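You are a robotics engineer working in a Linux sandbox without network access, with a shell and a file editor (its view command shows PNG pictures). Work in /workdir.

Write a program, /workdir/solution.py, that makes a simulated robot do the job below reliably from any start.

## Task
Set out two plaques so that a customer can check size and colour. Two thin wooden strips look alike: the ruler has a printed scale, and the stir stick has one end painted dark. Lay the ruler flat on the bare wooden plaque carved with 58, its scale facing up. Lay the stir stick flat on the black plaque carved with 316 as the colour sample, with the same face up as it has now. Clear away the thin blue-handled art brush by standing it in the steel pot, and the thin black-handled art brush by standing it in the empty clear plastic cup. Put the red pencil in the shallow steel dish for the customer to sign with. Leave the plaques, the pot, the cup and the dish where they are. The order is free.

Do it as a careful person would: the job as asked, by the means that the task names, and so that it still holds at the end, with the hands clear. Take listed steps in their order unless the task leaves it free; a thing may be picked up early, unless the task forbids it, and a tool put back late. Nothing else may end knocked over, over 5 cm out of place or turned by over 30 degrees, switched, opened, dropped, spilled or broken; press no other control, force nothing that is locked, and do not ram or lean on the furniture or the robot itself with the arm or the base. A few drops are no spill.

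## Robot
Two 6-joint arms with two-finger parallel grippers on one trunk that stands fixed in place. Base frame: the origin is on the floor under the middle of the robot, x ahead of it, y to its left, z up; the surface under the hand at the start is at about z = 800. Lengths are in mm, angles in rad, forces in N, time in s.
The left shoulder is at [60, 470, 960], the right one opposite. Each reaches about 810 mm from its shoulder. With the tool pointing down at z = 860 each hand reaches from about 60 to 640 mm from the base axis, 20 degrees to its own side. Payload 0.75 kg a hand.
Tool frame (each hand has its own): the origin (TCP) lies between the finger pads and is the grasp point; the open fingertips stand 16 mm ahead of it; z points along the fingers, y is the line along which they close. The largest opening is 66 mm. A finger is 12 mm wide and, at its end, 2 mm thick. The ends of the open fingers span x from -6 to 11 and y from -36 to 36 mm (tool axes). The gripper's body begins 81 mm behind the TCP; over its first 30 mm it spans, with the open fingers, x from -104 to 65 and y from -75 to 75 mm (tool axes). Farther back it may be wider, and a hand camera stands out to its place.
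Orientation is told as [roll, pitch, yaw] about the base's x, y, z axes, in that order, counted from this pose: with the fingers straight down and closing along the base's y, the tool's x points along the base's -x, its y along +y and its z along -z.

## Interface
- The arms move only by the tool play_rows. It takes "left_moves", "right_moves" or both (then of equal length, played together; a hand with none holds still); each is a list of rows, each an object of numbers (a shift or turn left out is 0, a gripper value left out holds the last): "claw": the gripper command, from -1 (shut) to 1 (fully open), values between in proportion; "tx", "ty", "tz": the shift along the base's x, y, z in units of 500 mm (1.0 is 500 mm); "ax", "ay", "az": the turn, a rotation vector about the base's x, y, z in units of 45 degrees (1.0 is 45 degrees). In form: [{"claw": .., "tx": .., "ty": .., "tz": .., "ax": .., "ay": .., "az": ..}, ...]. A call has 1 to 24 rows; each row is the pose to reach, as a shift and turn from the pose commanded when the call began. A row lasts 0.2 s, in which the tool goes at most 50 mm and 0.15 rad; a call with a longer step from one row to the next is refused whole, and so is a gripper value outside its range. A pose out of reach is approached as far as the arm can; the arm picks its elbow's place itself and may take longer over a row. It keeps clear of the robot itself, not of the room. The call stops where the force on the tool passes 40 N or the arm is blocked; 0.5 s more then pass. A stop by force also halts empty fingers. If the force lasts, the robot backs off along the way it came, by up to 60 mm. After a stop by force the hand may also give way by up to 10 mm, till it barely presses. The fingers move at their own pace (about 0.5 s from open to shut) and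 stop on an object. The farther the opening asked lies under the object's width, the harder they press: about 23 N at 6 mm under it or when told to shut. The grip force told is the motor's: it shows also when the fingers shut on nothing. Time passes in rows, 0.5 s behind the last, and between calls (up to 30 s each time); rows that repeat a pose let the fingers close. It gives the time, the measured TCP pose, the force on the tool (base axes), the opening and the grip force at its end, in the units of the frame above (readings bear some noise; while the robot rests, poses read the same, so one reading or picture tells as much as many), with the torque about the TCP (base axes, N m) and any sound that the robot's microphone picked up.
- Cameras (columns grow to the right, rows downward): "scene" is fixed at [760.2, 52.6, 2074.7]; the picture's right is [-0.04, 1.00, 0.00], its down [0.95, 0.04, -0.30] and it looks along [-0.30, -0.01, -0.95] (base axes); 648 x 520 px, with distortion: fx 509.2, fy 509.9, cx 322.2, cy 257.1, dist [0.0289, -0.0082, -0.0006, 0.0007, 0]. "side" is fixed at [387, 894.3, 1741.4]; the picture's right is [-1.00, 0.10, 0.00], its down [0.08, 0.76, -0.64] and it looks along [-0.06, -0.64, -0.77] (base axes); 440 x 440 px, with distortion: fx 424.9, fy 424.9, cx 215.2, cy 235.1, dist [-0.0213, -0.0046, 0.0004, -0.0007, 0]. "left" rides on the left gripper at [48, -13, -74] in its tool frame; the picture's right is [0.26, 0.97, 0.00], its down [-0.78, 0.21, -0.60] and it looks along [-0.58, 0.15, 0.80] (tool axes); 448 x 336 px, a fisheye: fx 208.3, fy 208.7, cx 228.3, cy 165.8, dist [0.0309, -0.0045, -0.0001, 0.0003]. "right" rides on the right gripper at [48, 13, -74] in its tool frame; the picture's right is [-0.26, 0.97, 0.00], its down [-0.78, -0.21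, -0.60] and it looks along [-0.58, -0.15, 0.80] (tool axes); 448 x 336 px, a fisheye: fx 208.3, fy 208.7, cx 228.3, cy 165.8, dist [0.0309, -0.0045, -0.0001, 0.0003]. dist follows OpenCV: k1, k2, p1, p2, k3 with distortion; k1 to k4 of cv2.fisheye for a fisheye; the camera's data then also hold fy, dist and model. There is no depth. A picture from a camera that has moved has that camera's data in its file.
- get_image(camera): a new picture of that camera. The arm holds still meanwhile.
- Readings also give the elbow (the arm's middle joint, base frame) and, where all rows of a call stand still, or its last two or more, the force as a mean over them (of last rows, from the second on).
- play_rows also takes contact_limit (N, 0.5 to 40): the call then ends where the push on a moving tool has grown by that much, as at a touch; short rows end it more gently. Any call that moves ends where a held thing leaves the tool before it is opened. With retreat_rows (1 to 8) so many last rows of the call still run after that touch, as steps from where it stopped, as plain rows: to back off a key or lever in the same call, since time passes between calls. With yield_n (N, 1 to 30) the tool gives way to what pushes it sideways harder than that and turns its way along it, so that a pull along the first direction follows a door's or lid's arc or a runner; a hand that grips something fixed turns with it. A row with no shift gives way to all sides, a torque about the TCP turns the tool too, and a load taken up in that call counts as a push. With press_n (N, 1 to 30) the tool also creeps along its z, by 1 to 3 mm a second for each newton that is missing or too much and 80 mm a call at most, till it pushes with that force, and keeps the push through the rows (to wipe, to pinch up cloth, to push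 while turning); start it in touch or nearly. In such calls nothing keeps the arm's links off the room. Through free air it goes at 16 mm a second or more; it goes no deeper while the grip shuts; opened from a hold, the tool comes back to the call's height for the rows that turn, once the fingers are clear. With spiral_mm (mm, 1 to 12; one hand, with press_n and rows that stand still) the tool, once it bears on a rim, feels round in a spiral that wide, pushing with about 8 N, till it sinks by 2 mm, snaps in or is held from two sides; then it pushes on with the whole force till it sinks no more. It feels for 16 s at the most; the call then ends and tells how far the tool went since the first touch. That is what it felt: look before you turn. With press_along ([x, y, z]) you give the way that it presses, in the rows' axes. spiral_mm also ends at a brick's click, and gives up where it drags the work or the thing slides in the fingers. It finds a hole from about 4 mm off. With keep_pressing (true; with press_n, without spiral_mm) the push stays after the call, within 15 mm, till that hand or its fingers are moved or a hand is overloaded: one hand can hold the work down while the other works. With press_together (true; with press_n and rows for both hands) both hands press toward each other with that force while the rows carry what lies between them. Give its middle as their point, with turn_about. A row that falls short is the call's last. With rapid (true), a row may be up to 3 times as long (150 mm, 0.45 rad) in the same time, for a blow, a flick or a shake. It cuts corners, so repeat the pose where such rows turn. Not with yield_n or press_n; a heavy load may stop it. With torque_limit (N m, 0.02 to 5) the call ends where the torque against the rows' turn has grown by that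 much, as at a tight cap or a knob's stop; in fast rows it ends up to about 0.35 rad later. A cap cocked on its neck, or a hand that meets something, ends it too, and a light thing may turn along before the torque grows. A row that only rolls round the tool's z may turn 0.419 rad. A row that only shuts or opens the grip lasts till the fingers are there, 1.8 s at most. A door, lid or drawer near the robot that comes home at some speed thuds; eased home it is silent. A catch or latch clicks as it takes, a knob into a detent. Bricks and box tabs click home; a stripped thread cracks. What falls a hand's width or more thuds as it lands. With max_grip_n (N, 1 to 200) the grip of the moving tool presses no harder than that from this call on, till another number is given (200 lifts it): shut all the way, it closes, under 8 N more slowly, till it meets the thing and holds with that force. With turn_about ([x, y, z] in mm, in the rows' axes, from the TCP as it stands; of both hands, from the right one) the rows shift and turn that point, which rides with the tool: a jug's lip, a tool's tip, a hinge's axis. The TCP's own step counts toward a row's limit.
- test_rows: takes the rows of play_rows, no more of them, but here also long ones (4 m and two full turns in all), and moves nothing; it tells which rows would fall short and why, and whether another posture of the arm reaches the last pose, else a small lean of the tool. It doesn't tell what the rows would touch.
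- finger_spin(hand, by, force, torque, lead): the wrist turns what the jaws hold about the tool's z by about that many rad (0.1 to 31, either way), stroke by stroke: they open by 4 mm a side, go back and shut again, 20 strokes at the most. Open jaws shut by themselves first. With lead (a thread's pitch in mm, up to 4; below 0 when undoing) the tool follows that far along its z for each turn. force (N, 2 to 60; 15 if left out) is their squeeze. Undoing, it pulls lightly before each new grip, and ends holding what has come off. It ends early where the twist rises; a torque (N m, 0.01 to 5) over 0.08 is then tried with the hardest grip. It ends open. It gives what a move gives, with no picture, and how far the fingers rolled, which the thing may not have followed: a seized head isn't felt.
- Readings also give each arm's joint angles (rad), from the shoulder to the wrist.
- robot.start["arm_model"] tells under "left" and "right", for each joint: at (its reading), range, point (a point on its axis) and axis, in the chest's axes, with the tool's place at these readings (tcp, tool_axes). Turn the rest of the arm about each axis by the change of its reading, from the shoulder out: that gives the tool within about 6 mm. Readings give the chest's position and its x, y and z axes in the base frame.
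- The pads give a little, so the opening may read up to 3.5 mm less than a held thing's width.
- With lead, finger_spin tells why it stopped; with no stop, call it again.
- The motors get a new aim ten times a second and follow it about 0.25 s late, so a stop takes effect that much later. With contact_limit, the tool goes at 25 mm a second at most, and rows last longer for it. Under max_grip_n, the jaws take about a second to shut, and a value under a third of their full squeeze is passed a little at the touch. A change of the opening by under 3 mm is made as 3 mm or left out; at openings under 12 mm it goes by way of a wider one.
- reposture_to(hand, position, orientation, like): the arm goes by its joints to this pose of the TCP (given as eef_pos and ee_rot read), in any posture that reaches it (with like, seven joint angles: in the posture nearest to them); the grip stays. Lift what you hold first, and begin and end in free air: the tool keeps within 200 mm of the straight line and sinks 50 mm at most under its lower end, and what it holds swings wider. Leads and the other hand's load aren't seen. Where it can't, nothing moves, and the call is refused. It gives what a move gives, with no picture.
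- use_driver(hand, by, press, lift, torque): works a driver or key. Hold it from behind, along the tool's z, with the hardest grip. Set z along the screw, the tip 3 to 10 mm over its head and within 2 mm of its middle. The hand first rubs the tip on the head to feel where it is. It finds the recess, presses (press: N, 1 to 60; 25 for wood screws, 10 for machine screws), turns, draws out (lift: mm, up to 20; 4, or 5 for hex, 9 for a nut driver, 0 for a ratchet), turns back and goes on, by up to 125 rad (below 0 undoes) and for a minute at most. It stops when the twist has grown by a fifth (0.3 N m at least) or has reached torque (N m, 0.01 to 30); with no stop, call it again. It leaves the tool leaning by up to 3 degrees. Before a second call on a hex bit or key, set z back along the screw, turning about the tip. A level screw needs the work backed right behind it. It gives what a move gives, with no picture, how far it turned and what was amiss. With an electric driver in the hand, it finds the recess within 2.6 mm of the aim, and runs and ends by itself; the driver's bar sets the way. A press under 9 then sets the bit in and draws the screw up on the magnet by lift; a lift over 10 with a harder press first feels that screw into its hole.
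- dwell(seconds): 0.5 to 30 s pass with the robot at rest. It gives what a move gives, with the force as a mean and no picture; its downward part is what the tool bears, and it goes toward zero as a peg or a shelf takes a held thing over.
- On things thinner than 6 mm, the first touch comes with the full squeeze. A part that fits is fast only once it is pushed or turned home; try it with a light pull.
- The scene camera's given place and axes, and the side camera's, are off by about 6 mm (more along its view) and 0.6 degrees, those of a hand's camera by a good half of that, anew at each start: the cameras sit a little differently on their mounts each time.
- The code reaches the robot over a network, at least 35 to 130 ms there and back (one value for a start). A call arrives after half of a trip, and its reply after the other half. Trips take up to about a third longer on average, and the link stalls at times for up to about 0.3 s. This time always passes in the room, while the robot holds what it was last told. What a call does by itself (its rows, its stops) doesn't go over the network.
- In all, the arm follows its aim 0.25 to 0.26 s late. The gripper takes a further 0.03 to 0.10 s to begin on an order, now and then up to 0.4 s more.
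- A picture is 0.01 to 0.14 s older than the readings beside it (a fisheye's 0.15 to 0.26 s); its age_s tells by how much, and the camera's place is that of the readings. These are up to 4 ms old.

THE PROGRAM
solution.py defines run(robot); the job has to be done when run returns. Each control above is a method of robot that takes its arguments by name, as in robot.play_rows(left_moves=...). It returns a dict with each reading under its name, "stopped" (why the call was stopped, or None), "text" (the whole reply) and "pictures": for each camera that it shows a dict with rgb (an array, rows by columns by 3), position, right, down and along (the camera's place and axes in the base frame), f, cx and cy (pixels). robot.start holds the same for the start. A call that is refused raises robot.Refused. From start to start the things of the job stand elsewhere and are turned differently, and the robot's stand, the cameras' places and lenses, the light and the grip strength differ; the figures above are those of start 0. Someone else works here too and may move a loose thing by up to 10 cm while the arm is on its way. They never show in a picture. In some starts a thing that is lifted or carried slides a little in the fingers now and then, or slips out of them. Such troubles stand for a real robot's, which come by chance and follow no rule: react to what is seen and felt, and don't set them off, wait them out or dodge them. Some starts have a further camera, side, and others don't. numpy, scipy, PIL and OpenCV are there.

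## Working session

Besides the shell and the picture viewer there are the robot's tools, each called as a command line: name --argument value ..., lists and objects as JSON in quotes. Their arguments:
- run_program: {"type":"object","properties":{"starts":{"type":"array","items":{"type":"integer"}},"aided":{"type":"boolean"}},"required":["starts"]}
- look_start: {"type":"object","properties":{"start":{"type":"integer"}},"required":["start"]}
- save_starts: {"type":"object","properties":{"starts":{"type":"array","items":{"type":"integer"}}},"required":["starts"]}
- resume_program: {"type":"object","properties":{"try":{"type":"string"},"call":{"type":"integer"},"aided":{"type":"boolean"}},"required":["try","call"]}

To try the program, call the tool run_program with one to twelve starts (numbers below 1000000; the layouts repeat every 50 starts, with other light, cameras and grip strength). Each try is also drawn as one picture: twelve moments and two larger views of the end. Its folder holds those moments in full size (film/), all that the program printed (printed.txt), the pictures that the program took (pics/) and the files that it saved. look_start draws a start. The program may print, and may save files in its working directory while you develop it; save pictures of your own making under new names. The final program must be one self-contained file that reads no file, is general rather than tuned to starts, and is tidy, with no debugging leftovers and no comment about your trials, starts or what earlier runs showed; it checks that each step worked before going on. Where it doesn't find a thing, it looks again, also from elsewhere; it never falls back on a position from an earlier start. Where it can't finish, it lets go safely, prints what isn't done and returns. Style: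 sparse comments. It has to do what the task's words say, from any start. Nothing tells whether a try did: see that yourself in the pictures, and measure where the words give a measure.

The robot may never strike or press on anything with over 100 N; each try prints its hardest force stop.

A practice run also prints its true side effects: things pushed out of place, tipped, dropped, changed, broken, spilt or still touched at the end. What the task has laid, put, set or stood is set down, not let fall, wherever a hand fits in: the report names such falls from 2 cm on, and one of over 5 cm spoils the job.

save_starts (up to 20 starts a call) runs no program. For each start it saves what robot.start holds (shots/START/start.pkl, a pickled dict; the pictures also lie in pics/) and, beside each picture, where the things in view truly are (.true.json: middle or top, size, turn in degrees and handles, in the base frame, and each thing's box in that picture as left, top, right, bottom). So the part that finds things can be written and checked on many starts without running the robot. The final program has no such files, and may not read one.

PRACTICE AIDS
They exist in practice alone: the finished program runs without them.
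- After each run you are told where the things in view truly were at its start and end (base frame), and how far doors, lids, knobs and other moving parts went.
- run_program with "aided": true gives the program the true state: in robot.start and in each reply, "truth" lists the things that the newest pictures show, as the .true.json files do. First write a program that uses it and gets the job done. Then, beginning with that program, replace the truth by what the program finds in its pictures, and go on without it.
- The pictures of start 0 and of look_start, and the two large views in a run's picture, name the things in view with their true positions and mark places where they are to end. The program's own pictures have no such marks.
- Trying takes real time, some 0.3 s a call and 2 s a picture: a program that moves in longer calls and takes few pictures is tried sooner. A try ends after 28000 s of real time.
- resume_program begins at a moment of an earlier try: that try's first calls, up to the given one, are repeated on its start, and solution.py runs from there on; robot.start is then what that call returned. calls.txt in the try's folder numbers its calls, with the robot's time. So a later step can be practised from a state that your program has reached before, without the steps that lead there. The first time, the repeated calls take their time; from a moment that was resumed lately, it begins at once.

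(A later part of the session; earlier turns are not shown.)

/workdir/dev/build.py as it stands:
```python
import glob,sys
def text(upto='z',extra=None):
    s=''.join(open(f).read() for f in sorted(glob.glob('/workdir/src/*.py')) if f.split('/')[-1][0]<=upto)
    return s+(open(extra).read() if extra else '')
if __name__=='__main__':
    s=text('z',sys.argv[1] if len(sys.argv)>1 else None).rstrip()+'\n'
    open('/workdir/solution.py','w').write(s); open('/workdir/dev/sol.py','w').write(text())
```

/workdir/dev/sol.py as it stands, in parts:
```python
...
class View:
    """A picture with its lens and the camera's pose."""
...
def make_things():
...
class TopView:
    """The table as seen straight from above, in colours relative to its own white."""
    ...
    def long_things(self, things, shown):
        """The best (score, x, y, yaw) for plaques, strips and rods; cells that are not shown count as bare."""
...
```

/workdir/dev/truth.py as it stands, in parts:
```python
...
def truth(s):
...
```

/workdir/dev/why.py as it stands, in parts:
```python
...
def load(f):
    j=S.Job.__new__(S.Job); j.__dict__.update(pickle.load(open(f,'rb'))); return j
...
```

run_program --starts '[0,1,9,12]' --aided true

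```text
start 0: the program ran to its end; ended at 270 s after 168 calls; force stops 0; side effects: none; picture: runs/045_start0/film.png
truly, at the start (base frame, mm): ruler middle [437.0, -365.0, 801.0], turned -98.0 degrees; bare plaque middle [672.0, -346.0, 809.0], turned -94.0 degrees; stir stick middle [470.0, 190.0, 802.0], turned -90.0 degrees; black plaque middle [610.0, 160.0, 809.0], turned -90.0 degrees; art brush middle [410.0, 179.0, 805.0], turned 110.0 degrees; brush pot middle [466.0, -4.0, 852.0], turned 87.0 degrees; art brush middle [333.0, -352.0, 805.0], turned -101.0 degrees; mixing cup middle [348.0, -134.0, 843.0], turned -67.0 degrees; pencil middle [320.0, 133.0, 804.0], turned 72.0 degrees; steel parts dish middle [372.0, 522.0, 820.0], turned 50.0 degrees
truly, at the end (base frame, mm): ruler middle [662.0, -349.0, 821.0], turned -93.0 degrees; bare plaque middle [672.0, -346.0, 809.0], turned -94.0 degrees; stir stick middle [599.0, 180.0, 821.0], turned -90.0 degrees; black plaque middle [610.0, 161.0, 809.0], turned -90.0 degrees; art brush middle [491.0, -12.0, 899.0], turned -15.0 degrees; brush pot middle [466.0, -4.0, 852.0], turned 87.0 degrees; art brush middle [360.0, -173.0, 890.0], turned -72.0 degrees; mixing cup middle [348.0, -133.0, 843.0], turned -67.0 degrees; pencil middle [352.0, 551.0, 833.0], turned 121.0 degrees; steel parts dish middle [372.0, 522.0, 820.0], turned 50.0 degrees
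truly, parts that move: right table drawer slides from 0 (shut) to 320 (open) mm: 0 at the start, 0 to 0 on the way, 0 at the end; middle table drawer slides from 0 (shut) to 320 (open) mm: 0 at the start, 0 to 0 on the way, 0 at the end
Trying again: the blue brush cannot be taken on as it lies in the fingers.
Trying again: the black brush is not where it was.

start 1: the program ran to its end; ended at 335 s after 196 calls; force stops 1, the hardest at 40 N; side effects: none; picture: runs/045_start1/film.png
truly, at the start (base frame, mm): ruler middle [392.0, -379.0, 801.0], turned -91.0 degrees; bare plaque middle [625.0, -351.0, 809.0], turned 80.0 degrees; stir stick middle [436.0, 154.0, 802.0], turned -92.0 degrees; black plaque middle [560.0, 160.0, 809.0], turned -90.0 degrees; art brush middle [274.0, 302.0, 805.0], turned 100.0 degrees; brush pot middle [437.0, -78.0, 852.0], turned 82.0 degrees; art brush middle [285.0, -327.0, 805.0], turned -113.0 degrees; mixing cup middle [309.0, -94.0, 843.0], turned 126.0 degrees; pencil middle [306.0, 145.0, 804.0], turned 0.0 degrees; steel parts dish middle [430.0, 591.0, 820.0], turned 45.0 degrees
truly, at the end (base frame, mm): ruler middle [615.0, -349.0, 822.0], turned -100.0 degrees; bare plaque middle [625.0, -351.0, 809.0], turned 80.0 degrees; stir stick middle [547.0, 164.0, 821.0], turned -90.0 degrees; black plaque middle [557.0, 161.0, 809.0], turned -90.0 degrees; art brush middle [436.0, -104.0, 899.0], turned -90.0 degrees; brush pot middle [437.0, -78.0, 852.0], turned 82.0 degrees; art brush middle [331.0, -129.0, 890.0], turned -60.0 degrees; mixing cup middle [309.0, -94.0, 843.0], turned 126.0 degrees; pencil middle [419.0, 559.0, 832.0], turned 74.0 degrees; steel parts dish middle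 [430.0, 591.0, 820.0], turned 45.0 degrees
Trying again: the pencil has shifted in the fingers.
Trying again: the pencil is not where it was.
Trying again: the blue brush has shifted in the fingers.

start 9: the program ran to its end; ended at 280 s after 163 calls; force stops 0; side effects: none; picture: runs/045_start9/film.png
truly, at the start (base frame, mm): ruler middle [517.0, -290.0, 801.0], turned -105.0 degrees; bare plaque middle [711.0, -324.0, 809.0], turned -86.0 degrees; stir stick middle [470.0, 190.0, 802.0], turned -90.0 degrees; black plaque middle [610.0, 160.0, 809.0], turned -90.0 degrees; art brush middle [386.0, 299.0, 805.0], turned 116.0 degrees; brush pot middle [478.0, -22.0, 852.0], turned -164.0 degrees; art brush middle [348.0, -350.0, 805.0], turned 123.0 degrees; mixing cup middle [383.0, -170.0, 843.0], turned -57.0 degrees; pencil middle [323.0, 96.0, 804.0], turned 75.0 degrees; steel parts dish middle [383.0, 523.0, 820.0], turned 106.0 degrees
truly, at the end (base frame, mm): ruler middle [691.0, -344.0, 821.0], turned -86.0 degrees; bare plaque middle [711.0, -324.0, 809.0], turned -86.0 degrees; stir stick middle [600.0, 171.0, 821.0], turned 90.0 degrees; black plaque middle [610.0, 160.0, 809.0], turned -90.0 degrees; art brush middle [485.0, -47.0, 899.0], turned -74.0 degrees; brush pot middle [478.0, -22.0, 852.0], turned -164.0 degrees; art brush middle [343.0, -161.0, 891.0], turned 164.0 degrees; mixing cup middle [383.0, -170.0, 843.0], turned -57.0 degrees; pencil middle [361.0, 557.0, 834.0], turned 121.0 degrees; steel parts dish middle [383.0, 523.0, 820.0], turned 106.0 degrees
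truly, parts that move: right table drawer slides from 0 (shut) to 320 (open) mm: 0 at the start, 0 to 0 on the way, 0 at the end; middle table drawer slides from 0 (shut) to 320 (open) mm: 0 at the start, 0 to 0 on the way, 0 at the end
Trying again: the pencil has shifted in the fingers.

start 12: the program ran to its end; ended at 285 s after 182 calls; force stops 1, the hardest at 40 N; side effects: none; picture: runs/045_start12/film.png
truly, at the start (base frame, mm): ruler middle [449.0, -343.0, 801.0], turned 87.0 degrees; bare plaque middle [574.0, -330.0, 809.0], turned 93.0 degrees; stir stick middle [420.0, 140.0, 802.0], turned -90.0 degrees; black plaque middle [560.0, 110.0, 809.0], turned -90.0 degrees; art brush middle [335.0, 320.0, 805.0], turned 95.0 degrees; brush pot middle [429.0, -99.0, 852.0], turned -1.0 degrees; art brush middle [319.0, -436.0, 805.0], turned -63.0 degrees; mixing cup middle [308.0, -167.0, 843.0], turned 161.0 degrees; pencil middle [283.0, 84.0, 804.0], turned -52.0 degrees; steel parts dish middle [476.0, 474.0, 820.0], turned -111.0 degrees
truly, at the end (base frame, mm): ruler middle [573.0, -334.0, 821.0], turned 93.0 degrees; bare plaque middle [574.0, -330.0, 809.0], turned 93.0 degrees; stir stick middle [560.0, 128.0, 821.0], turned -90.0 degrees; black plaque middle [560.0, 110.0, 809.0], turned -90.0 degrees; art brush middle [453.0, -111.0, 899.0], turned -26.0 degrees; brush pot middle [429.0, -99.0, 852.0], turned -1.0 degrees; art brush middle [307.0, -207.0, 890.0], turned -89.0 degrees; mixing cup middle [308.0, -166.0, 843.0], turned 161.0 degrees; pencil middle [445.0, 477.0, 832.0], turned 0.0 degrees; steel parts dish middle [476.0, 474.0, 820.0], turned -111.0 degrees
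Trying again: the blue brush cannot be taken on as it lies in the fingers.
Trying again: the black brush has shifted in the fingers.
```

```bash
cd /workdir/runs; for r in 045_start0 045_start1 045_start9 045_start12; do echo == $r; awk '/EXP/{p=1} /SURVEY/{p=0} p && (/EXP|SETBACK/ || /grip \[/)' $r/log.txt | sed -E 's/ d[lr] \[[^]]*\]\[[^]]*\]//; s/(barepla|blackpl|nearedg|sideedg|pot|cup|dish):[0-9/]* //g' | cut -c1-200; done
```

```text
== 045_start0
[62] EXP pencil 12.000000000000002
[65] look left bluebru:18/18 e:3/3 pencil:14/15 e:3/3  grip [-1.5  0.1 -0.4][-3.2  0.6  0.4] est-true [-6.6 -3.6  2.7] tilt -0/23 yaw 71/71.0
[68] look left pencil:15/15 e:3/3  grip [-1.6  0.2 -0.6][-3.3  1.1  0.5] est-true [-7.9 -3.9  1.4] tilt 18/19 yaw 119/119.0
[70] look left pencil:15/15 e:3/3  grip [-1.7  0.1 -0.6][-3.   1.5  0.7] est-true [-7.5 -4.6  3.2] tilt 18/19 yaw 120/120.0
[73] look left pencil:15/15 e:3/3  grip [-1.8  0.1 -0.6][-2.7  2.   0.8] est-true [-7.7 -3.8  2.5] tilt 18/20 yaw 120/120.0
[91] EXP blue brush 20.0
[94] look left bluebru:10/10 e:3/3  grip [-4.1  0.  -0.2][ 0.8 10.7  0.1] est-true [-7.2 -6.8  5. ] tilt 11/16 yaw 110/110.0
[94] SETBACK the blue brush cannot be taken on as it lies in the fingers
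== 045_start1
[60] EXP pencil 28.0
[63] look left bluebru:50/53 e:3/6 pencil:1/16  grip [-0.1  0.2 -0.6][-3.6  0.3  0.2] est-true [-4.6  0.2  5. ] tilt -0/30 yaw -1/0.0
[66] look left bluebru:17/17 e:6/6 pencil:7/16  grip [-0.2  0.2 -0.7][-4.5  0.8  0.4] est-true [-0.9 -1.1  5.8] tilt -18/25 yaw 75/74.0
[66] SETBACK the pencil has shifted in the fingers
[124] EXP blue brush 36.0
[128] look left bluebru:5/13 e:2/6  grip [ 1.7  0.1 -0.4][-3.6  0.4  0.1] est-true [-2.2 -2.2 12.6] tilt 0/31 yaw 99/100.0
[132] look left bluebru:6/13 e:1/6  grip [ 1.2  0.1 -0.5][-4.   0.4  0.1] est-true [-5.3 11.6  4.8] tilt 61/92 yaw -90/109.0
[132] SETBACK the blue brush has shifted in the fingers
[178] EXP black brush 12.000000000000002
[181] look right blackbr:10/11 e:2/3  grip [-2.8 -0.  -0.3][ 0.1  7.  -0. ] est-true [-2.9 -1.4  1.8] tilt 7/9 yaw -112/-112.0
[184] look right blackbr:9/11 e:1/3  grip [-2.6  0.  -0.5][-0.1  7.8  0. ] est-true [-1.9 -1.6  3.4] tilt 55/56 yaw -59/-59.0
[186] look right blackbr:9/11 e:1/3  grip [-2.7  0.  -0.5][-0.2  8.1  0. ] est-true [-2.7 -2.9  3.3] tilt 55/56 yaw -60/-60.0
[189] look right blackbr:9/11 e:1/3  grip [-2.8  0.  -0.6][-0.2  8.2  0. ] est-true [-3.1 -3.   3.6] tilt 55/56 yaw -60/-60.0
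== 045_start9
[60] EXP pencil 36.0
[65] look left pencil:0/15 e:0/3  grip [-0.  0. -0.][-0.1  0.   0. ] est-true [-3.2 -1.4  5.6] tilt 1/36 yaw 74/74.0
[68] look left pencil:5/15 e:1/3  grip [ 0.4  0.1 -0.1][-1.4  0.2  0.2] est-true [-4.8 -2.9  7. ] tilt 18/25 yaw 134/134.0
[68] SETBACK the pencil has shifted in the fingers
[113] EXP blue brush 12.000000000000002
[116] look left bluebru:11/11 e:3/3  grip [-2.2 -0.  -0.4][0.1 7.  0. ] est-true [-4.6 -2.3  1.7] tilt 7/10 yaw 92/92.0
[120] look left blackbr:36/36 e:9/9 bluebru:11/11 e:3/3  grip [-2.2 -0.  -0.5][0.4 8.2 0. ] est-true [-3.5 -3.2  1.8] tilt 62/63 yaw -76/-75.0
[122] look left blackbr:39/39 e:9/9 bluebru:11/11 e:3/3  grip [-2.1 -0.  -0.4][0.5 8.7 0. ] est-true [-4.4 -3.5  2.2] tilt 62/63 yaw -75/-75.0
[126] look left blackbr:29/29 e:3/3 bluebru:11/11 e:3/3  grip [-2.1 -0.  -0.4][0.6 9.  0. ] est-true [-4.3 -4.1  2. ] tilt 62/62 yaw -74/-74.0
[145] EXP black brush 20.0
[148] look right blackbr:13/14 e:5/6  grip [-3.8 -0.   0. ][-0.5 11.2 -0.1] est-true [-2.6 -3.5  4.6] tilt 11/17 yaw 123/123.0
[151] look right blackbr:14/14 e:6/6  grip [-3.7 -0.   0.2][-0.4 11.  -0.1] est-true [ 0.3 -2.3  1.5] tilt 54/60 yaw 164/163.0
[153] look right blackbr:13/14 e:5/6  grip [-3.7 -0.   0.6][-0.4 11.1 -0.2] est-true [-0.5 -3.2  1.1] tilt 55/62 yaw 165/164.0
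[156] look right blackbr:13/14 e:5/6  grip [-3.7 -0.1  0.8][-0.2 11.4 -0.2] est-true [-0.4 -4.3  2.2] tilt 55/61 yaw 165/165.0
== 045_start12
[61] EXP pencil 12.000000000000002
[64] look left bluebru:15/15 e:3/3 pencil:15/15 e:3/3  grip [-0.9  0.1 -0.4][-2.6  0.8  0.4] est-true [ 6.5 -0.4  2. ] tilt -1/23 yaw -53/-52.0
[67] look left bluebru:52/52 e:9/9 pencil:15/15 e:3/3  grip [-0.9  0.1 -0.2][-2.2  1.   0.5] est-true [ 6.7 -1.9  0.3] tilt -18/31 yaw -0/0.0
[69] look left bluebru:45/46 e:6/6 pencil:15/15 e:3/3  grip [-1.   0.1 -0.1][-1.8  1.3  0.6] est-true [ 6.7 -2.1  1.3] tilt -19/32 yaw -0/1.0
[72] look left pencil:15/15 e:3/3  grip [-1.   0.1 -0. ][-1.5  1.6  0.7] est-true [ 7.3 -2.2  0.1] tilt -19/32 yaw -0/1.0
[87] EXP blue brush 20.0
[90] look left bluebru:15/15 e:6/6  grip [-2.6  0.  -0.4][-0.2 14.2  0.1] est-true [ 3.6 -2.3  0.8] tilt 14/16 yaw 94/95.0
[90] SETBACK the blue brush cannot be taken on as it lies in the fingers
[139] EXP black brush 28.0
[142] look right blackbr:4/10 e:2/3  grip [-3.3 -0.  -0.1][ 0.3  0.  -0. ] est-true [-2.1  4.1  8.9] tilt -0/24 yaw -64/-64.0
[145] look right blackbr:2/9 e:1/3  grip [-4.4 -0.  -0.2][ 0.5  0.  -0. ] est-true [ 1.1 10.   1.6] tilt 49/73 yaw -91/-99.0
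[145] SETBACK the black brush has shifted in the fingers
```

```bash
cd /workdir/dev; python build.py; cp ../solution.py /tmp/solution_046.py; cp -r ../src /tmp/src_046; python build.py trace.py
```

```text
(no output)
```

run_program --starts '[2043,2093,2002,2004,2007,2008,2010,2013,2015,2017,2018,2019]'

```text
start 2043: the program ran to its end; ended at 198 s after 133 calls; force stops 1, the hardest at 40 N; side effects: none; picture: runs/046_start2043/film.png
truly, at the start (base frame, mm): ruler middle [370.0, -320.0, 801.0], turned -90.0 degrees; bare plaque middle [505.0, -349.0, 809.0], turned -78.0 degrees; stir stick middle [341.0, 244.0, 802.0], turned 68.0 degrees; black plaque middle [510.0, 160.0, 809.0], turned -90.0 degrees; art brush middle [215.0, 324.0, 805.0], turned -87.0 degrees; brush pot middle [374.0, -31.0, 852.0], turned 55.0 degrees; art brush middle [229.0, -444.0, 805.0], turned 85.0 degrees; mixing cup middle [264.0, -170.0, 843.0], turned 42.0 degrees; pencil middle [230.0, 109.0, 804.0], turned -88.0 degrees; steel parts dish middle [363.0, 520.0, 820.0], turned 33.0 degrees
truly, at the end (base frame, mm): ruler middle [506.0, -355.0, 821.0], turned -79.0 degrees; bare plaque middle [505.0, -349.0, 809.0], turned -78.0 degrees; stir stick middle [510.0, 165.0, 821.0], turned 90.0 degrees; black plaque middle [510.0, 160.0, 809.0], turned -90.0 degrees; art brush middle [373.0, -57.0, 899.0], turned -91.0 degrees; brush pot middle [374.0, -31.0, 852.0], turned 55.0 degrees; art brush middle [244.0, -134.0, 890.0], turned 120.0 degrees; mixing cup middle [264.0, -170.0, 843.0], turned 42.0 degrees; pencil middle [328.0, 530.0, 833.0], turned -15.0 degrees; steel parts dish middle [363.0, 520.0, 820.0], turned 33.0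 degrees

start 2093: the program ran to its end; ended at 212 s after 141 calls; force stops 0; side effects: none; picture: runs/046_start2093/film.png
truly, at the start (base frame, mm): ruler middle [370.0, -320.0, 801.0], turned -90.0 degrees; bare plaque middle [505.0, -349.0, 809.0], turned -78.0 degrees; stir stick middle [341.0, 244.0, 802.0], turned 68.0 degrees; black plaque middle [510.0, 161.0, 809.0], turned -90.0 degrees; art brush middle [215.0, 324.0, 805.0], turned -87.0 degrees; brush pot middle [374.0, -31.0, 852.0], turned 55.0 degrees; art brush middle [229.0, -444.0, 805.0], turned 85.0 degrees; mixing cup middle [264.0, -170.0, 843.0], turned 42.0 degrees; pencil middle [230.0, 109.0, 804.0], turned -88.0 degrees; steel parts dish middle [363.0, 520.0, 820.0], turned 33.0 degrees
truly, at the end (base frame, mm): ruler middle [505.0, -347.0, 821.0], turned -78.0 degrees; bare plaque middle [505.0, -349.0, 809.0], turned -78.0 degrees; stir stick middle [513.0, 163.0, 821.0], turned 90.0 degrees; black plaque middle [510.0, 161.0, 809.0], turned -90.0 degrees; art brush middle [371.0, -57.0, 899.0], turned -93.0 degrees; brush pot middle [374.0, -31.0, 852.0], turned 55.0 degrees; art brush middle [245.0, -206.0, 890.0], turned -116.0 degrees; mixing cup middle [264.0, -170.0, 843.0], turned 42.0 degrees; pencil middle [328.0, 532.0, 833.0], turned -16.0 degrees; steel parts dish middle [363.0, 520.0, 820.0], turned 33.0 degrees

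start 2002: the program ran to its end; ended at 311 s after 182 calls; force stops 0; side effects: none; picture: runs/046_start2002/film.png
truly, at the start (base frame, mm): ruler middle [470.0, -370.0, 801.0], turned -90.0 degrees; bare plaque middle [604.0, -397.0, 809.0], turned 95.0 degrees; stir stick middle [470.0, 140.0, 802.0], turned -90.0 degrees; black plaque middle [610.0, 110.0, 809.0], turned -90.0 degrees; art brush middle [386.0, 316.0, 805.0], turned 80.0 degrees; brush pot middle [500.0, -110.0, 852.0], turned -90.0 degrees; art brush middle [383.0, -545.0, 805.0], turned 105.0 degrees; mixing cup middle [347.0, -189.0, 843.0], turned -9.0 degrees; pencil middle [395.0, -30.0, 804.0], turned -58.0 degrees; steel parts dish middle [439.0, 521.0, 820.0], turned -95.0 degrees
truly, at the end (base frame, mm): ruler middle [603.0, -389.0, 821.0], turned -84.0 degrees; bare plaque middle [604.0, -397.0, 809.0], turned 95.0 degrees; stir stick middle [603.0, 137.0, 821.0], turned -90.0 degrees; black plaque middle [610.0, 111.0, 809.0], turned -90.0 degrees; art brush middle [526.0, -116.0, 899.0], turned -12.0 degrees; brush pot middle [500.0, -110.0, 852.0], turned -90.0 degrees; art brush middle [306.0, -183.0, 890.0], turned 172.0 degrees; mixing cup middle [347.0, -189.0, 843.0], turned -9.0 degrees; pencil middle [395.0, 520.0, 835.0], turned 0.0 degrees; steel parts dish middle [439.0, 521.0, 820.0], turned -95.0 degrees
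truly, parts that move: right table drawer slides from 0 (shut) to 320 (open) mm: 0 at the start, 0 to 0 on the way, 0 at the end; middle table drawer slides from 0 (shut) to 320 (open) mm: 0 at the start, 0 to 0 on the way, 0 at the end
Trying again: the ruler slipped out of the fingers.

start 2004: the program ran to its end; ended at 228 s after 152 calls; force stops 0; side effects: none; picture: runs/046_start2004/film.png
truly, at the start (base frame, mm): ruler middle [420.0, -370.0, 801.0], turned -90.0 degrees; bare plaque middle [590.0, -432.0, 809.0], turned 101.0 degrees; stir stick middle [444.0, 107.0, 802.0], turned -93.0 degrees; black plaque middle [560.0, 111.0, 809.0], turned -90.0 degrees; art brush middle [279.0, 216.0, 805.0], turned -63.0 degrees; brush pot middle [440.0, -145.0, 852.0], turned -1.0 degrees; art brush middle [298.0, -467.0, 805.0], turned 125.0 degrees; mixing cup middle [286.0, -192.0, 843.0], turned 141.0 degrees; pencil middle [373.0, -1.0, 804.0], turned 63.0 degrees; steel parts dish middle [451.0, 517.0, 820.0], turned -133.0 degrees
truly, at the end (base frame, mm): ruler middle [589.0, -430.0, 821.0], turned -79.0 degrees; bare plaque middle [590.0, -432.0, 809.0], turned 101.0 degrees; stir stick middle [551.0, 124.0, 821.0], turned -90.0 degrees; black plaque middle [560.0, 111.0, 809.0], turned -90.0 degrees; art brush middle [456.0, -167.0, 899.0], turned -49.0 degrees; brush pot middle [440.0, -145.0, 852.0], turned -1.0 degrees; art brush middle [251.0, -170.0, 890.0], turned 148.0 degrees; mixing cup middle [286.0, -192.0, 843.0], turned 141.0 degrees; pencil middle [433.0, 544.0, 833.0], turned 120.0 degrees; steel parts dish middle [451.0, 517.0, 820.0], turned -133.0 degrees

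start 2007: the program ran to its end; ended at 222 s after 154 calls; force stops 0; side effects: none; picture: runs/046_start2007/film.png
truly, at the start (base frame, mm): ruler middle [420.0, -420.0, 801.0], turned -90.0 degrees; bare plaque middle [567.0, -428.0, 809.0], turned -78.0 degrees; stir stick middle [420.0, 90.0, 802.0], turned -90.0 degrees; black plaque middle [560.0, 60.0, 809.0], turned -90.0 degrees; art brush middle [339.0, 248.0, 805.0], turned -84.0 degrees; brush pot middle [426.0, -121.0, 852.0], turned 168.0 degrees; art brush middle [362.0, -460.0, 805.0], turned 93.0 degrees; mixing cup middle [335.0, -254.0, 843.0], turned -65.0 degrees; pencil middle [321.0, 13.0, 804.0], turned 99.0 degrees; steel parts dish middle [466.0, 416.0, 820.0], turned -85.0 degrees
truly, at the end (base frame, mm): ruler middle [567.0, -426.0, 821.0], turned -78.0 degrees; bare plaque middle [567.0, -428.0, 809.0], turned -78.0 degrees; stir stick middle [552.0, 77.0, 821.0], turned -90.0 degrees; black plaque middle [560.0, 60.0, 809.0], turned -90.0 degrees; art brush middle [447.0, -138.0, 899.0], turned -34.0 degrees; brush pot middle [426.0, -121.0, 852.0], turned 168.0 degrees; art brush middle [295.0, -244.0, 890.0], turned 166.0 degrees; mixing cup middle [335.0, -254.0, 843.0], turned -65.0 degrees; pencil middle [435.0, 432.0, 833.0], turned 150.0 degrees; steel parts dish middle [466.0, 416.0, 820.0], turned -85.0 degrees

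start 2008: the program ran to its end; ended at 297 s after 176 calls; force stops 0; side effects: none; picture: runs/046_start2008/film.png
truly, at the start (base frame, mm): ruler middle [433.0, -404.0, 801.0], turned -90.0 degrees; bare plaque middle [558.0, -408.0, 809.0], turned 87.0 degrees; stir stick middle [406.0, 99.0, 802.0], turned -100.0 degrees; black plaque middle [560.0, 60.0, 809.0], turned -90.0 degrees; art brush middle [325.0, 268.0, 805.0], turned -100.0 degrees; brush pot middle [430.0, -123.0, 852.0], turned -167.0 degrees; art brush middle [306.0, -498.0, 805.0], turned 50.0 degrees; mixing cup middle [330.0, -265.0, 843.0], turned 115.0 degrees; pencil middle [261.0, -60.0, 804.0], turned 79.0 degrees; steel parts dish middle [467.0, 493.0, 820.0], turned 120.0 degrees
truly, at the end (base frame, mm): ruler middle [558.0, -412.0, 821.0], turned -93.0 degrees; bare plaque middle [558.0, -408.0, 809.0], turned 87.0 degrees; stir stick middle [552.0, 86.0, 821.0], turned -90.0 degrees; black plaque middle [560.0, 60.0, 809.0], turned -90.0 degrees; art brush middle [451.0, -140.0, 899.0], turned -34.0 degrees; brush pot middle [430.0, -123.0, 852.0], turned -167.0 degrees; art brush middle [290.0, -274.0, 890.0], turned -166.0 degrees; mixing cup middle [331.0, -265.0, 843.0], turned 116.0 degrees; pencil middle [435.0, 510.0, 834.0], turned 150.0 degrees; steel parts dish middle [467.0, 493.0, 820.0], turned 120.0 degrees
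Trying again: the ruler is not where it was.

start 2010: the program ran to its end; ended at 211 s after 143 calls; force stops 1, the hardest at 40 N; side effects: none; picture: runs/046_start2010/film.png
truly, at the start (base frame, mm): ruler middle [420.0, -320.0, 801.0], turned -90.0 degrees; bare plaque middle [539.0, -408.0, 809.0], turned 88.0 degrees; stir stick middle [420.0, 190.0, 802.0], turned -90.0 degrees; black plaque middle [560.0, 160.0, 809.0], turned -90.0 degrees; art brush middle [338.0, 251.0, 805.0], turned -86.0 degrees; brush pot middle [434.0, -42.0, 852.0], turned 13.0 degrees; art brush middle [373.0, -335.0, 805.0], turned -81.0 degrees; mixing cup middle [282.0, -110.0, 843.0], turned 163.0 degrees; pencil middle [276.0, 138.0, 804.0], turned -92.0 degrees; steel parts dish middle [374.0, 500.0, 820.0], turned 135.0 degrees
truly, at the end (base frame, mm): ruler middle [540.0, -418.0, 821.0], turned -92.0 degrees; bare plaque middle [539.0, -408.0, 809.0], turned 88.0 degrees; stir stick middle [551.0, 163.0, 821.0], turned -90.0 degrees; black plaque middle [560.0, 160.0, 809.0], turned -90.0 degrees; art brush middle [435.0, -69.0, 899.0], turned -93.0 degrees; brush pot middle [434.0, -42.0, 852.0], turned 13.0 degrees; art brush middle [303.0, -145.0, 890.0], turned -62.0 degrees; mixing cup middle [282.0, -110.0, 843.0], turned 163.0 degrees; pencil middle [345.0, 514.0, 832.0], turned -28.0 degrees; steel parts dish middle [374.0, 500.0, 820.0], turned 135.0 degrees
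Trying again: the ruler slipped out of the fingers.

start 2013: the program ran to its end; ended at 231 s after 158 calls; force stops 0; side effects: none; picture: runs/046_start2013/film.png
truly, at the start (base frame, mm): ruler middle [420.0, -420.0, 801.0], turned -90.0 degrees; bare plaque middle [624.0, -457.0, 809.0], turned -96.0 degrees; stir stick middle [420.0, 90.0, 802.0], turned -90.0 degrees; black plaque middle [560.0, 61.0, 809.0], turned -90.0 degrees; art brush middle [356.0, 114.0, 805.0], turned 100.0 degrees; brush pot middle [471.0, -209.0, 852.0], turned -116.0 degrees; art brush middle [304.0, -413.0, 805.0], turned -67.0 degrees; mixing cup middle [315.0, -234.0, 843.0], turned 99.0 degrees; pencil middle [273.0, -71.0, 804.0], turned 83.0 degrees; steel parts dish middle [480.0, 412.0, 820.0], turned 175.0 degrees
truly, at the end (base frame, mm): ruler middle [624.0, -464.0, 821.0], turned -96.0 degrees; bare plaque middle [624.0, -457.0, 809.0], turned -96.0 degrees; stir stick middle [549.0, 80.0, 821.0], turned -90.0 degrees; black plaque middle [560.0, 61.0, 809.0], turned -90.0 degrees; art brush middle [492.0, -225.0, 899.0], turned -39.0 degrees; brush pot middle [471.0, -209.0, 852.0], turned -116.0 degrees; art brush middle [317.0, -274.0, 891.0], turned -89.0 degrees; mixing cup middle [315.0, -233.0, 843.0], turned 99.0 degrees; pencil middle [449.0, 440.0, 835.0], turned 136.0 degrees; steel parts dish middle [480.0, 412.0, 820.0], turned 175.0 degrees

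start 2015: the program ran to its end; ended at 237 s after 162 calls; force stops 0; side effects: none; picture: runs/046_start2015/film.png
truly, at the start (base frame, mm): ruler middle [445.0, -435.0, 801.0], turned -83.0 degrees; bare plaque middle [560.0, -400.0, 809.0], turned -90.0 degrees; stir stick middle [420.0, 90.0, 802.0], turned -90.0 degrees; black plaque middle [560.0, 61.0, 809.0], turned -90.0 degrees; art brush middle [319.0, 258.0, 805.0], turned 0.0 degrees; brush pot middle [422.0, -127.0, 852.0], turned 79.0 degrees; art brush middle [320.0, -408.0, 805.0], turned 64.0 degrees; mixing cup middle [289.0, -210.0, 843.0], turned 36.0 degrees; pencil middle [334.0, 23.0, 804.0], turned -69.0 degrees; steel parts dish middle [472.0, 500.0, 820.0], turned 111.0 degrees
truly, at the end (base frame, mm): ruler middle [559.0, -405.0, 821.0], turned -90.0 degrees; bare plaque middle [560.0, -400.0, 809.0], turned -90.0 degrees; stir stick middle [551.0, 81.0, 821.0], turned -90.0 degrees; black plaque middle [560.0, 61.0, 809.0], turned -90.0 degrees; art brush middle [446.0, -138.0, 899.0], turned -26.0 degrees; brush pot middle [422.0, -127.0, 852.0], turned 79.0 degrees; art brush middle [250.0, -199.0, 890.0], turned 166.0 degrees; mixing cup middle [290.0, -210.0, 843.0], turned 36.0 degrees; pencil middle [432.0, 500.0, 834.0], turned 0.0 degrees; steel parts dish middle [472.0, 500.0, 820.0], turned 111.0 degrees

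start 2017: the program ran to its end; ended at 219 s after 142 calls; force stops 0; side effects: none; picture: runs/046_start2017/film.png
truly, at the start (base frame, mm): ruler middle [445.0, -355.0, 801.0], turned -92.0 degrees; bare plaque middle [645.0, -325.0, 809.0], turned -97.0 degrees; stir stick middle [438.0, 200.0, 802.0], turned -93.0 degrees; black plaque middle [560.0, 160.0, 809.0], turned -90.0 degrees; art brush middle [326.0, 322.0, 805.0], turned 94.0 degrees; brush pot middle [434.0, -49.0, 852.0], turned 82.0 degrees; art brush middle [376.0, -480.0, 805.0], turned 89.0 degrees; mixing cup middle [277.0, -150.0, 843.0], turned -6.0 degrees; pencil middle [350.0, 90.0, 804.0], turned 62.0 degrees; steel parts dish middle [476.0, 554.0, 820.0], turned 175.0 degrees
truly, at the end (base frame, mm): ruler middle [636.0, -320.0, 821.0], turned -96.0 degrees; bare plaque middle [645.0, -325.0, 809.0], turned -97.0 degrees; stir stick middle [550.0, 168.0, 821.0], turned -90.0 degrees; black plaque middle [560.0, 160.0, 809.0], turned -90.0 degrees; art brush middle [459.0, -59.0, 899.0], turned -18.0 degrees; brush pot middle [434.0, -49.0, 852.0], turned 82.0 degrees; art brush middle [237.0, -146.0, 890.0], turned 177.0 degrees; mixing cup middle [278.0, -150.0, 843.0], turned -6.0 degrees; pencil middle [458.0, 585.0, 833.0], turned 120.0 degrees; steel parts dish middle [476.0, 554.0, 820.0], turned 175.0 degrees

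start 2018: the program ran to its end; ended at 262 s after 169 calls; force stops 0; side effects: none; picture: runs/046_start2018/film.png
truly, at the start (base frame, mm): ruler middle [424.0, -439.0, 801.0], turned -90.0 degrees; bare plaque middle [624.0, -440.0, 809.0], turned -91.0 degrees; stir stick middle [446.0, 54.0, 802.0], turned 84.0 degrees; black plaque middle [560.0, 111.0, 809.0], turned -90.0 degrees; art brush middle [305.0, 203.0, 805.0], turned 51.0 degrees; brush pot middle [446.0, -183.0, 852.0], turned -15.0 degrees; art brush middle [400.0, -477.0, 805.0], turned -90.0 degrees; mixing cup middle [326.0, -225.0, 843.0], turned 13.0 degrees; pencil middle [284.0, -16.0, 804.0], turned 81.0 degrees; steel parts dish middle [408.0, 485.0, 820.0], turned 29.0 degrees
truly, at the end (base frame, mm): ruler middle [614.0, -447.0, 821.0], turned -92.0 degrees; bare plaque middle [624.0, -440.0, 809.0], turned -91.0 degrees; stir stick middle [552.0, 108.0, 821.0], turned 89.0 degrees; black plaque middle [563.0, 109.0, 809.0], turned -90.0 degrees; art brush middle [436.0, -281.0, 899.0], turned -92.0 degrees; brush pot middle [437.0, -255.0, 852.0], turned -14.0 degrees; art brush middle [325.0, -265.0, 890.0], turned -89.0 degrees; mixing cup middle [326.0, -224.0, 843.0], turned 13.0 degrees; pencil middle [376.0, 505.0, 834.0], turned 150.0 degrees; steel parts dish middle [408.0, 485.0, 820.0], turned 29.0 degrees
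Trying again: the stir stick slipped out of the fingers.

start 2019: the program ran to its end; ended at 247 s after 163 calls; force stops 0; side effects: none; picture: runs/046_start2019/film.png
truly, at the start (base frame, mm): ruler middle [462.0, -414.0, 801.0], turned -100.0 degrees; bare plaque middle [610.0, -350.0, 809.0], turned -90.0 degrees; stir stick middle [484.0, 102.0, 802.0], turned -94.0 degrees; black plaque middle [610.0, 111.0, 809.0], turned -90.0 degrees; art brush middle [353.0, 304.0, 805.0], turned -98.0 degrees; brush pot middle [500.0, -110.0, 852.0], turned -90.0 degrees; art brush middle [324.0, -446.0, 805.0], turned 80.0 degrees; mixing cup middle [347.0, -161.0, 843.0], turned 92.0 degrees; pencil middle [388.0, -26.0, 804.0], turned 52.0 degrees; steel parts dish middle [501.0, 477.0, 820.0], turned 63.0 degrees
truly, at the end (base frame, mm): ruler middle [609.0, -348.0, 821.0], turned -90.0 degrees; bare plaque middle [610.0, -350.0, 809.0], turned -90.0 degrees; stir stick middle [590.0, 131.0, 821.0], turned -90.0 degrees; black plaque middle [610.0, 111.0, 809.0], turned -90.0 degrees; art brush middle [526.0, -116.0, 899.0], turned -13.0 degrees; brush pot middle [500.0, -110.0, 852.0], turned -90.0 degrees; art brush middle [308.0, -151.0, 890.0], turned 167.0 degrees; mixing cup middle [347.0, -161.0, 843.0], turned 92.0 degrees; pencil middle [498.0, 492.0, 834.0], turned 105.0 degrees; steel parts dish middle [502.0, 472.0, 820.0], turned 63.0 degrees
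truly, parts that move: right table drawer slides from 0 (shut) to 320 (open) mm: 0 at the start, 0 to 0 on the way, 0 at the end; middle table drawer slides from 0 (shut) to 320 (open) mm: 0 at the start, 0 to 0 on the way, 0 at the end
```

```bash
cd /workdir/runs; grep -E "PICK|SETBACK|FOUND|look scene" 046_start2018/log.txt | cut -c1-190 | head -24; echo; awk '/PICK pencil/{p=1} /SURVEY/{p=0} p' 046_start2019/log.txt | tail -22 | cut -c1-200
```

```text
[3] look scene  
[3] FOUND {'bare plaque': [0.88, 642.25, -461.76, 1.57], 'black plaque': [0.96, 577.76, 98.82, 1.57], 'ruler': [0.97, 437.38, -455.28, 1.57], 'stir stick': [0.98, 465.11, 41.76, 1.47], 'penc
[3] FOUND dish [0.89, 430.0, 472.5, 0.0]
[3] FOUND pot [0.95, 465.0, -195.0, 0.0]
[3] FOUND cup [0.75, 342.5, -237.5, 0.0]
[3] look scene barepla:49/63 blackbr:26/28 e:7/9 blackpl:60/60 bluebru:38/38 e:6/6 cup:44/48 dish:39/43 nearedg:80/80 pencil:28/28 e:6/6 pot:23/25 ruler:50/50 e:10/10 sideedg:34/34 stirsti:6
[3] PICK ruler>bare plaque right cost 16 spot 90 pitch 0 lean 0.00 flip 0 goal [ 0.   0.  27.3] carry
[20] look scene barepla:38/39 blackbr:15/23 e:6/6 blackpl:60/60 bluebru:38/38 e:6/6 cup:45/48 dish:40/43 nearedg:71/73 pencil:28/28 e:6/6 pot:23/26 sideedg:34/34 stirsti:61/61 e:8/8 
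[26] look scene barepla:47/63 blackbr:34/44 e:9/9 blackpl:60/60 bluebru:38/38 e:6/6 cup:46/48 dish:39/43 nearedg:80/80 pencil:28/28 e:6/6 pot:1/26 sideedg:34/34 stirsti:61/61 e:8/8 
[26] FOUND pot [0.91, 450.0, -267.5, 0.0]
[26] look scene barepla:49/63 blackbr:42/44 e:9/9 blackpl:60/60 bluebru:38/38 e:6/6 cup:46/48 dish:39/43 nearedg:80/80 pencil:28/28 e:6/6 pot:21/26 sideedg:34/34 stirsti:61/61 e:8/8 
[26] FOUND {'ruler': [0.45, 632.51, -457.77, 1.57]}
[26] look scene barepla:48/63 blackbr:42/44 e:9/9 blackpl:60/60 bluebru:38/38 e:6/6 cup:45/48 dish:39/43 nearedg:80/80 pencil:28/28 e:6/6 pot:21/26 sideedg:34/34 stirsti:61/61 e:8/8 
[26] PICK stir stick>black plaque left cost 6 spot 15 pitch -7 lean 0.00 flip 0 goal [20.  10.  26.5] carry
[39] SETBACK the stir stick slipped out of the fingers
[43] look scene barepla:49/63 blackbr:43/44 e:9/9 blackpl:60/60 bluebru:38/38 e:6/6 cup:44/48 dish:39/43 nearedg:80/80 pencil:28/28 e:6/6 pot:22/26 sideedg:34/34 stirsti:1/61 e:0/8 
[43] FOUND {'stir stick': [0.59, 550.05, 85.82, 1.52]}
[43] look scene barepla:48/63 blackbr:43/44 e:9/9 blackpl:60/60 bluebru:38/38 e:6/6 cup:44/48 dish:39/43 nearedg:80/80 pencil:28/28 e:6/6 pot:22/26 sideedg:33/33 stirsti:59/59 
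[43] PICK stir stick>black plaque left cost 7 spot 45 pitch -7 lean 0.00 flip 0 goal [ 0. 10. 24.] carry
[57] look scene barepla:48/63 blackbr:43/44 e:9/9 blackpl:46/46 bluebru:30/30 e:6/6 cup:45/48 dish:40/43 nearedg:73/73 pencil:28/28 e:6/6 pot:22/26 sideedg:32/32 
[65] look scene barepla:48/63 blackbr:43/44 e:9/9 blackpl:60/60 bluebru:38/38 e:6/6 cup:45/48 dish:39/43 nearedg:80/80 pencil:28/28 e:6/6 pot:22/26 sideedg:32/32 
[65] FOUND {'stir stick': [0.61, 567.49, 97.52, 1.57]}
[65] look scene barepla:48/63 blackbr:43/44 e:9/9 blackpl:60/60 bluebru:38/38 e:6/6 cup:45/48 dish:39/43 nearedg:80/80 pencil:28/28 e:6/6 pot:22/26 sideedg:32/32 
[65] PICK pencil>dish left cost 0 spot 12 pitch 0 lean 0.00 flip 1 goal [-37.3  21.5  36.6] carry

[65]  jaws 0 -> 6.0 32.7 [422.9  19.1 819. ] 
[66]  move l  [423.  19. 854.] err [0.7 0.1 0.8] [ 0.1 -0.1  0.3] F [-0.8, 0.6, -8.8] o 6.0 t 101.5
[67] look left barepla:3/3 blackpl:10/10 nearedg:8/8 pencil:8/11 e:3/3  dl [-0.3 -0.  -0. ][-0.  -0.1  0. ] grip [-0.6  0.   0.1][-0. -0.  0.]
[67] DELIVER pencil>dish left cost 0 spot -27 pitch 20 lean 0.00 flip 0 goal [-11.2  41.6  36.6] carry
[68]  move l  [ 365.   77. 1090.] err [-1.2 -0.2 -0.2] [-0.2 -0.4  0. ] F [3.4, -1.6, -6.4] o 6.0 t 104.4
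[69]  move l  [ 486.  540. 1090.] err [-3.3 -2.2  2.6] [ 0.1  0.2 -0.6] F [22.2, 3.8, 9.6] o 5.4 t 109.1
[70] look left bluebru:15/18 e:0/3 dish:29/38 nearedg:18/18 pencil:7/11 e:2/3  dl [ 3.5 -1.3  2.7][-0.3 -0.4  0.4] grip [ 0.2  0.  -0.1][-0.2  0.1  0. ]
[71]  move l  [486. 540. 919.] err [-0.8  1.  -3.7] [ 0.2  0.1 -0.3] F [3.7, -1.0, 6.7] o 5.4 t 111.9
[72] look left dish:22/24 nearedg:12/12 pencil:8/11 e:3/3  dl [-1.  -0.   1.3][ 0.1 -0.2 -0. ] grip [-0.2  0.  -0.1][-0.3  0.1  0. ]
[73] look scene barepla:47/48 blackbr:36/37 e:8/9 blackpl:41/41 bluebru:31/31 e:9/9 cup:31/36 dish:26/28 nearedg:55/55 pot:18/19 sideedg:23/23 
[74]  move l  [486. 541. 886.] err [-1.1  0.7  0.4] [ 0.1  0.  -0.2] F [4.7, 0.0, 5.2] o 5.4 t 113.7
[75] look left dish:18/18 nearedg:8/8 pencil:7/11 e:3/3  dl [-0.   0.2  0.2][ 0. -0.  0.] grip [-0.3  0.1 -0.1][-0.5  0.1  0.1]
[76] look scene barepla:47/48 blackbr:36/37 e:8/9 blackpl:41/41 bluebru:31/31 e:9/9 cup:32/36 dish:22/24 nearedg:55/55 pot:18/19 sideedg:23/23 
[77]  move l  [486. 540. 870.] err [-0.7  0.2  2.1] [-0.1 -0.1  0.1] F [3.7, 0.7, 6.8] o 5.4 t 115.2
[78]  move l  [486. 540. 864.] err [-0.   0.4 -0.1] [-0.3 -0.1  0.1] F [2.3, 1.0, 6.4] o 5.4 t 116.2
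[79]  jaws 27.0 -> 27.4 0.1 [485.4 540.7 861.5] 
[80]  move l  [485. 543. 911.] err [-0.5 -1.6  1.3] [ 0.1 -0.1  0. ] F [-0.6, -0.7, -8.6] o 27.4 t 119.9
[81]  move l  [ 105.  225. 1100.] err [ 3.1  3.4 -1.2] [0.  0.2 0.1] F [4.8, -11.4, 6.1] o 66.0 t 124.3
[82] look scene barepla:47/48 blackbr:36/37 e:8/9 blackpl:41/41 bluebru:31/31 e:9/9 cup:31/37 dish:17/28 nearedg:55/55 pot:16/19 sideedg:23/23 
[82] FOUND {'pencil': [1.04, 496.9, 524.85, 4.97]}
[82] SEAT pencil 841.0 [ 0. -0.  0.]
[82] look scene barepla:47/48 blackbr:36/37 e:8/9 blackpl:41/41 bluebru:31/31 e:9/9 cup:31/37 dish:21/28 nearedg:55/55 pencil:17/20 e:3/6 pot:16/19 sideedg:23/23 
```

```bash
cd /workdir/dev; export OMP_NUM_THREADS=1; cat > /tmp/z.py <<'E'
import pickle,numpy as np,cv2,sys
st,calls,ims=pickle.load(open(f'/workdir/runs/{sys.argv[1]}/calls.pkl','rb'))
out=[]
for i in map(int,sys.argv[2:]):
    im=cv2.imdecode(ims[i],1)[20:560,300:640]
    cv2.putText(im,str(i),(4,16),0,.6,(0,255,255),2); out.append(im)
cv2.imwrite('/workdir/view/h.png',np.hstack(out))
E
grep -B8 "^\[65\]  jaws" ../runs/046_start2019/log.txt | cut -c1-170; python /tmp/z.py 046_start2019 67 70 72 75
```

```text
[60]  move l  [423.  17. 829.] err [-1.2  1.5 -0.5] [-0.2 -0.5 -0.2] F [24.1, -21.5, -4.7] o 25.8 t 93.3
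[61]  move l  [423.  17. 829.] err [0.4 0.5 0.8] [ 0.1 -0.1  0.4] F [-22.1, 19.4, 0.0] o 25.8 t 94.6
[62] look left blackpl:7/7 fingers:40/40 nearedg:4/4 pencil:34/39 e:3/5  dl [-0.1  0.   0.1][ 0. -0. -0.]
[62] look left blackpl:7/7 fingers:40/40 nearedg:4/4 pencil:34/39 e:3/5  dl [-0.1 -0.   0.1][ 0. -0. -0.]
[63]  move l  [423.  17. 820.] err [-0.8  2.2 -0.3] [ 0.3 -0.2 -0.1] F [3.2, -2.0, 4.5] o 25.8 t 96.4
[64]  press [426.5, 24.7, 826.2] [8.9, -6.0, 11.1] 26.4 97.8
[64]  touched [-0.3  2.   0.9]
[65]  press [426.6, 24.7, 826.1] [-9.7, 9.4, 5.5] 6.0 99.2
[65]  jaws 0 -> 6.0 32.7 [422.9  19.1 819. ] 
```

View /workdir/view/h.png

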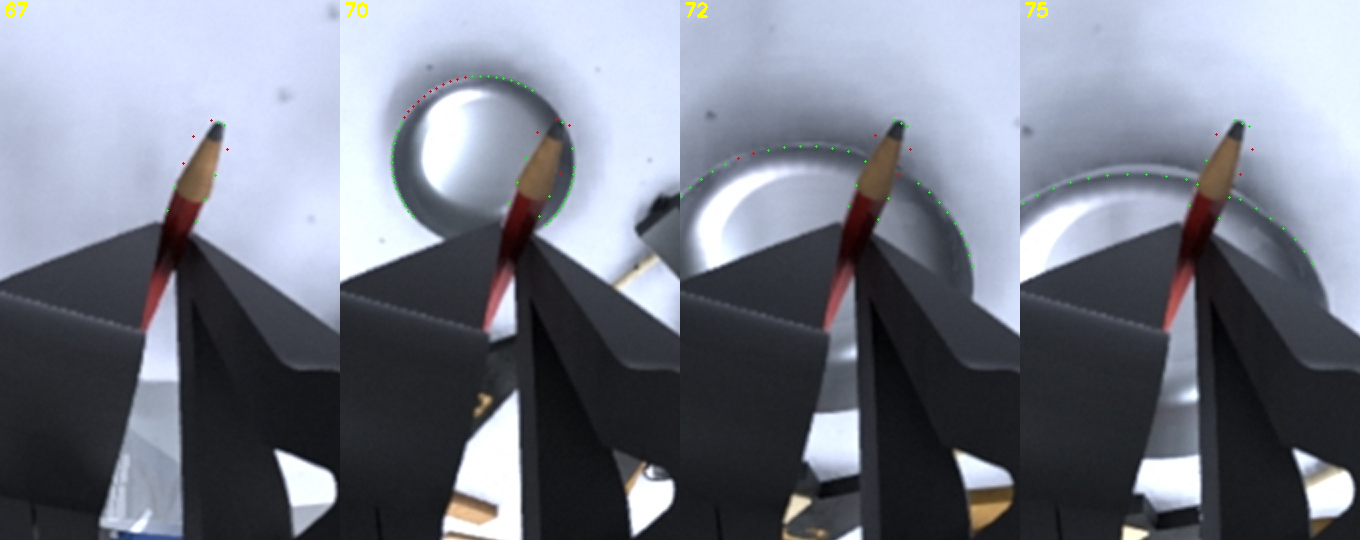

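```bash
cd /workdir/runs; sed -n 6p 046_start2019/log.txt | grep -o "'pencil': \[[^]]*\]"; grep -o "^\[[0-9]*\] look [a-z]*\|pencil:[0-9/]* e:[0-9/]*" 046_start2019/log.txt | grep -B1 pencil | grep -v "^--" | paste - - | head -20; cd ../dev; cat truth.py; cat > pdir.py <<'E'
import sys,numpy as np
from truth import truth,load
import sol as S
for s in range(50):
    T=truth(s); top=S.TopView(S.View(load(s)['pictures']['scene']))
    t=S.make_things()['pencil']; sc,x,y,yaw=top.long_things([t],top.seen)['pencil']
    d=(np.degrees(yaw)-T['pencil']['yaw']+180)%360-180
    if sc<.95 or abs(d)>10: print(s,round(sc,2),round(d),(np.array([x,y])-T['pencil']['centre'][:2]).round())
E
OMP_NUM_THREADS=1 python pdir.py
```

```text
'pencil': [0.99, 403.12, -9.35, 4.08]
[3] look scene	pencil:19/22 e:3/6
[20] look scene	pencil:21/22 e:5/6
[27] look scene	pencil:21/22 e:5/6
[27] look scene	pencil:21/22 e:5/6
[29] look left	pencil:1/1 e:1/1
[31] look left	pencil:9/11 e:3/3
[34] look left	pencil:4/5 e:3/3
[37] look left	pencil:4/5 e:3/3
[42] look left	pencil:3/5 e:2/3
[45] look scene	pencil:21/22 e:5/6
[54] look scene	pencil:22/22 e:6/6
[54] look scene	pencil:22/22 e:6/6
[56] look left	pencil:43/47 e:4/6
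[59] look left	pencil:32/36 e:3/4
[62] look left	pencil:34/39 e:3/5
[62] look left	pencil:34/39 e:3/5
[67] look left	pencil:8/11 e:3/3
[70] look left	pencil:7/11 e:2/3
[72] look left	pencil:8/11 e:3/3
[75] look left	pencil:7/11 e:3/3
import json,pickle,numpy as np,glob
def load(s): return pickle.load(open(f'/workdir/shots/{s}/start.pkl','rb'))
def truth(s):
    out={}
    for f in glob.glob(f'/workdir/shots/{s}/pics/*.true.json'):
        for t in json.load(open(f))['things']:
            n=t['name']
            out[(n,tuple(t['centre']))]=t
    res={}
    br=sorted([t for (n,_),t in out.items() if n=='art brush'],key=lambda t:t['centre'][1])
    for (n,_),t in out.items():
        if n!='art brush': res[n]=t
    for t in br: res['black brush' if t['centre'][1]<0 else 'blue brush']=t
    return res
if __name__=='__main__':
    T={s:truth(s) for s in range(40)}
    names=sorted({n for t in T.values() for n in t})
    for n in names:
        a=np.array([t[n]['centre']+t[n]['size']+[t[n]['yaw'],t[n]['tilt']]+t[n]['foot_top_z'] for t in T.values() if n in t])
        print(n,len(a)); print('  min',a.min(0)); print('  max',a.max(0)); print('  yaw',sorted(a[:,6].astype(int).tolist()))
7 0.83 0 [ -3. -15.]
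15 0.83 0 [-7. -7.]
16 0.68 136 [ 468. -554.]
17 0.91 -2 [ 7. 16.]
19 0.8 -1 [14.  5.]
37 0.94 -180 [-4. -8.]
38 0.95 -179 [ 0. 13.]
42 0.69 -132 [ 446. -544.]
47 0.99 179 [-5. 10.]
48 0.72 2 [ 5. 19.]
```

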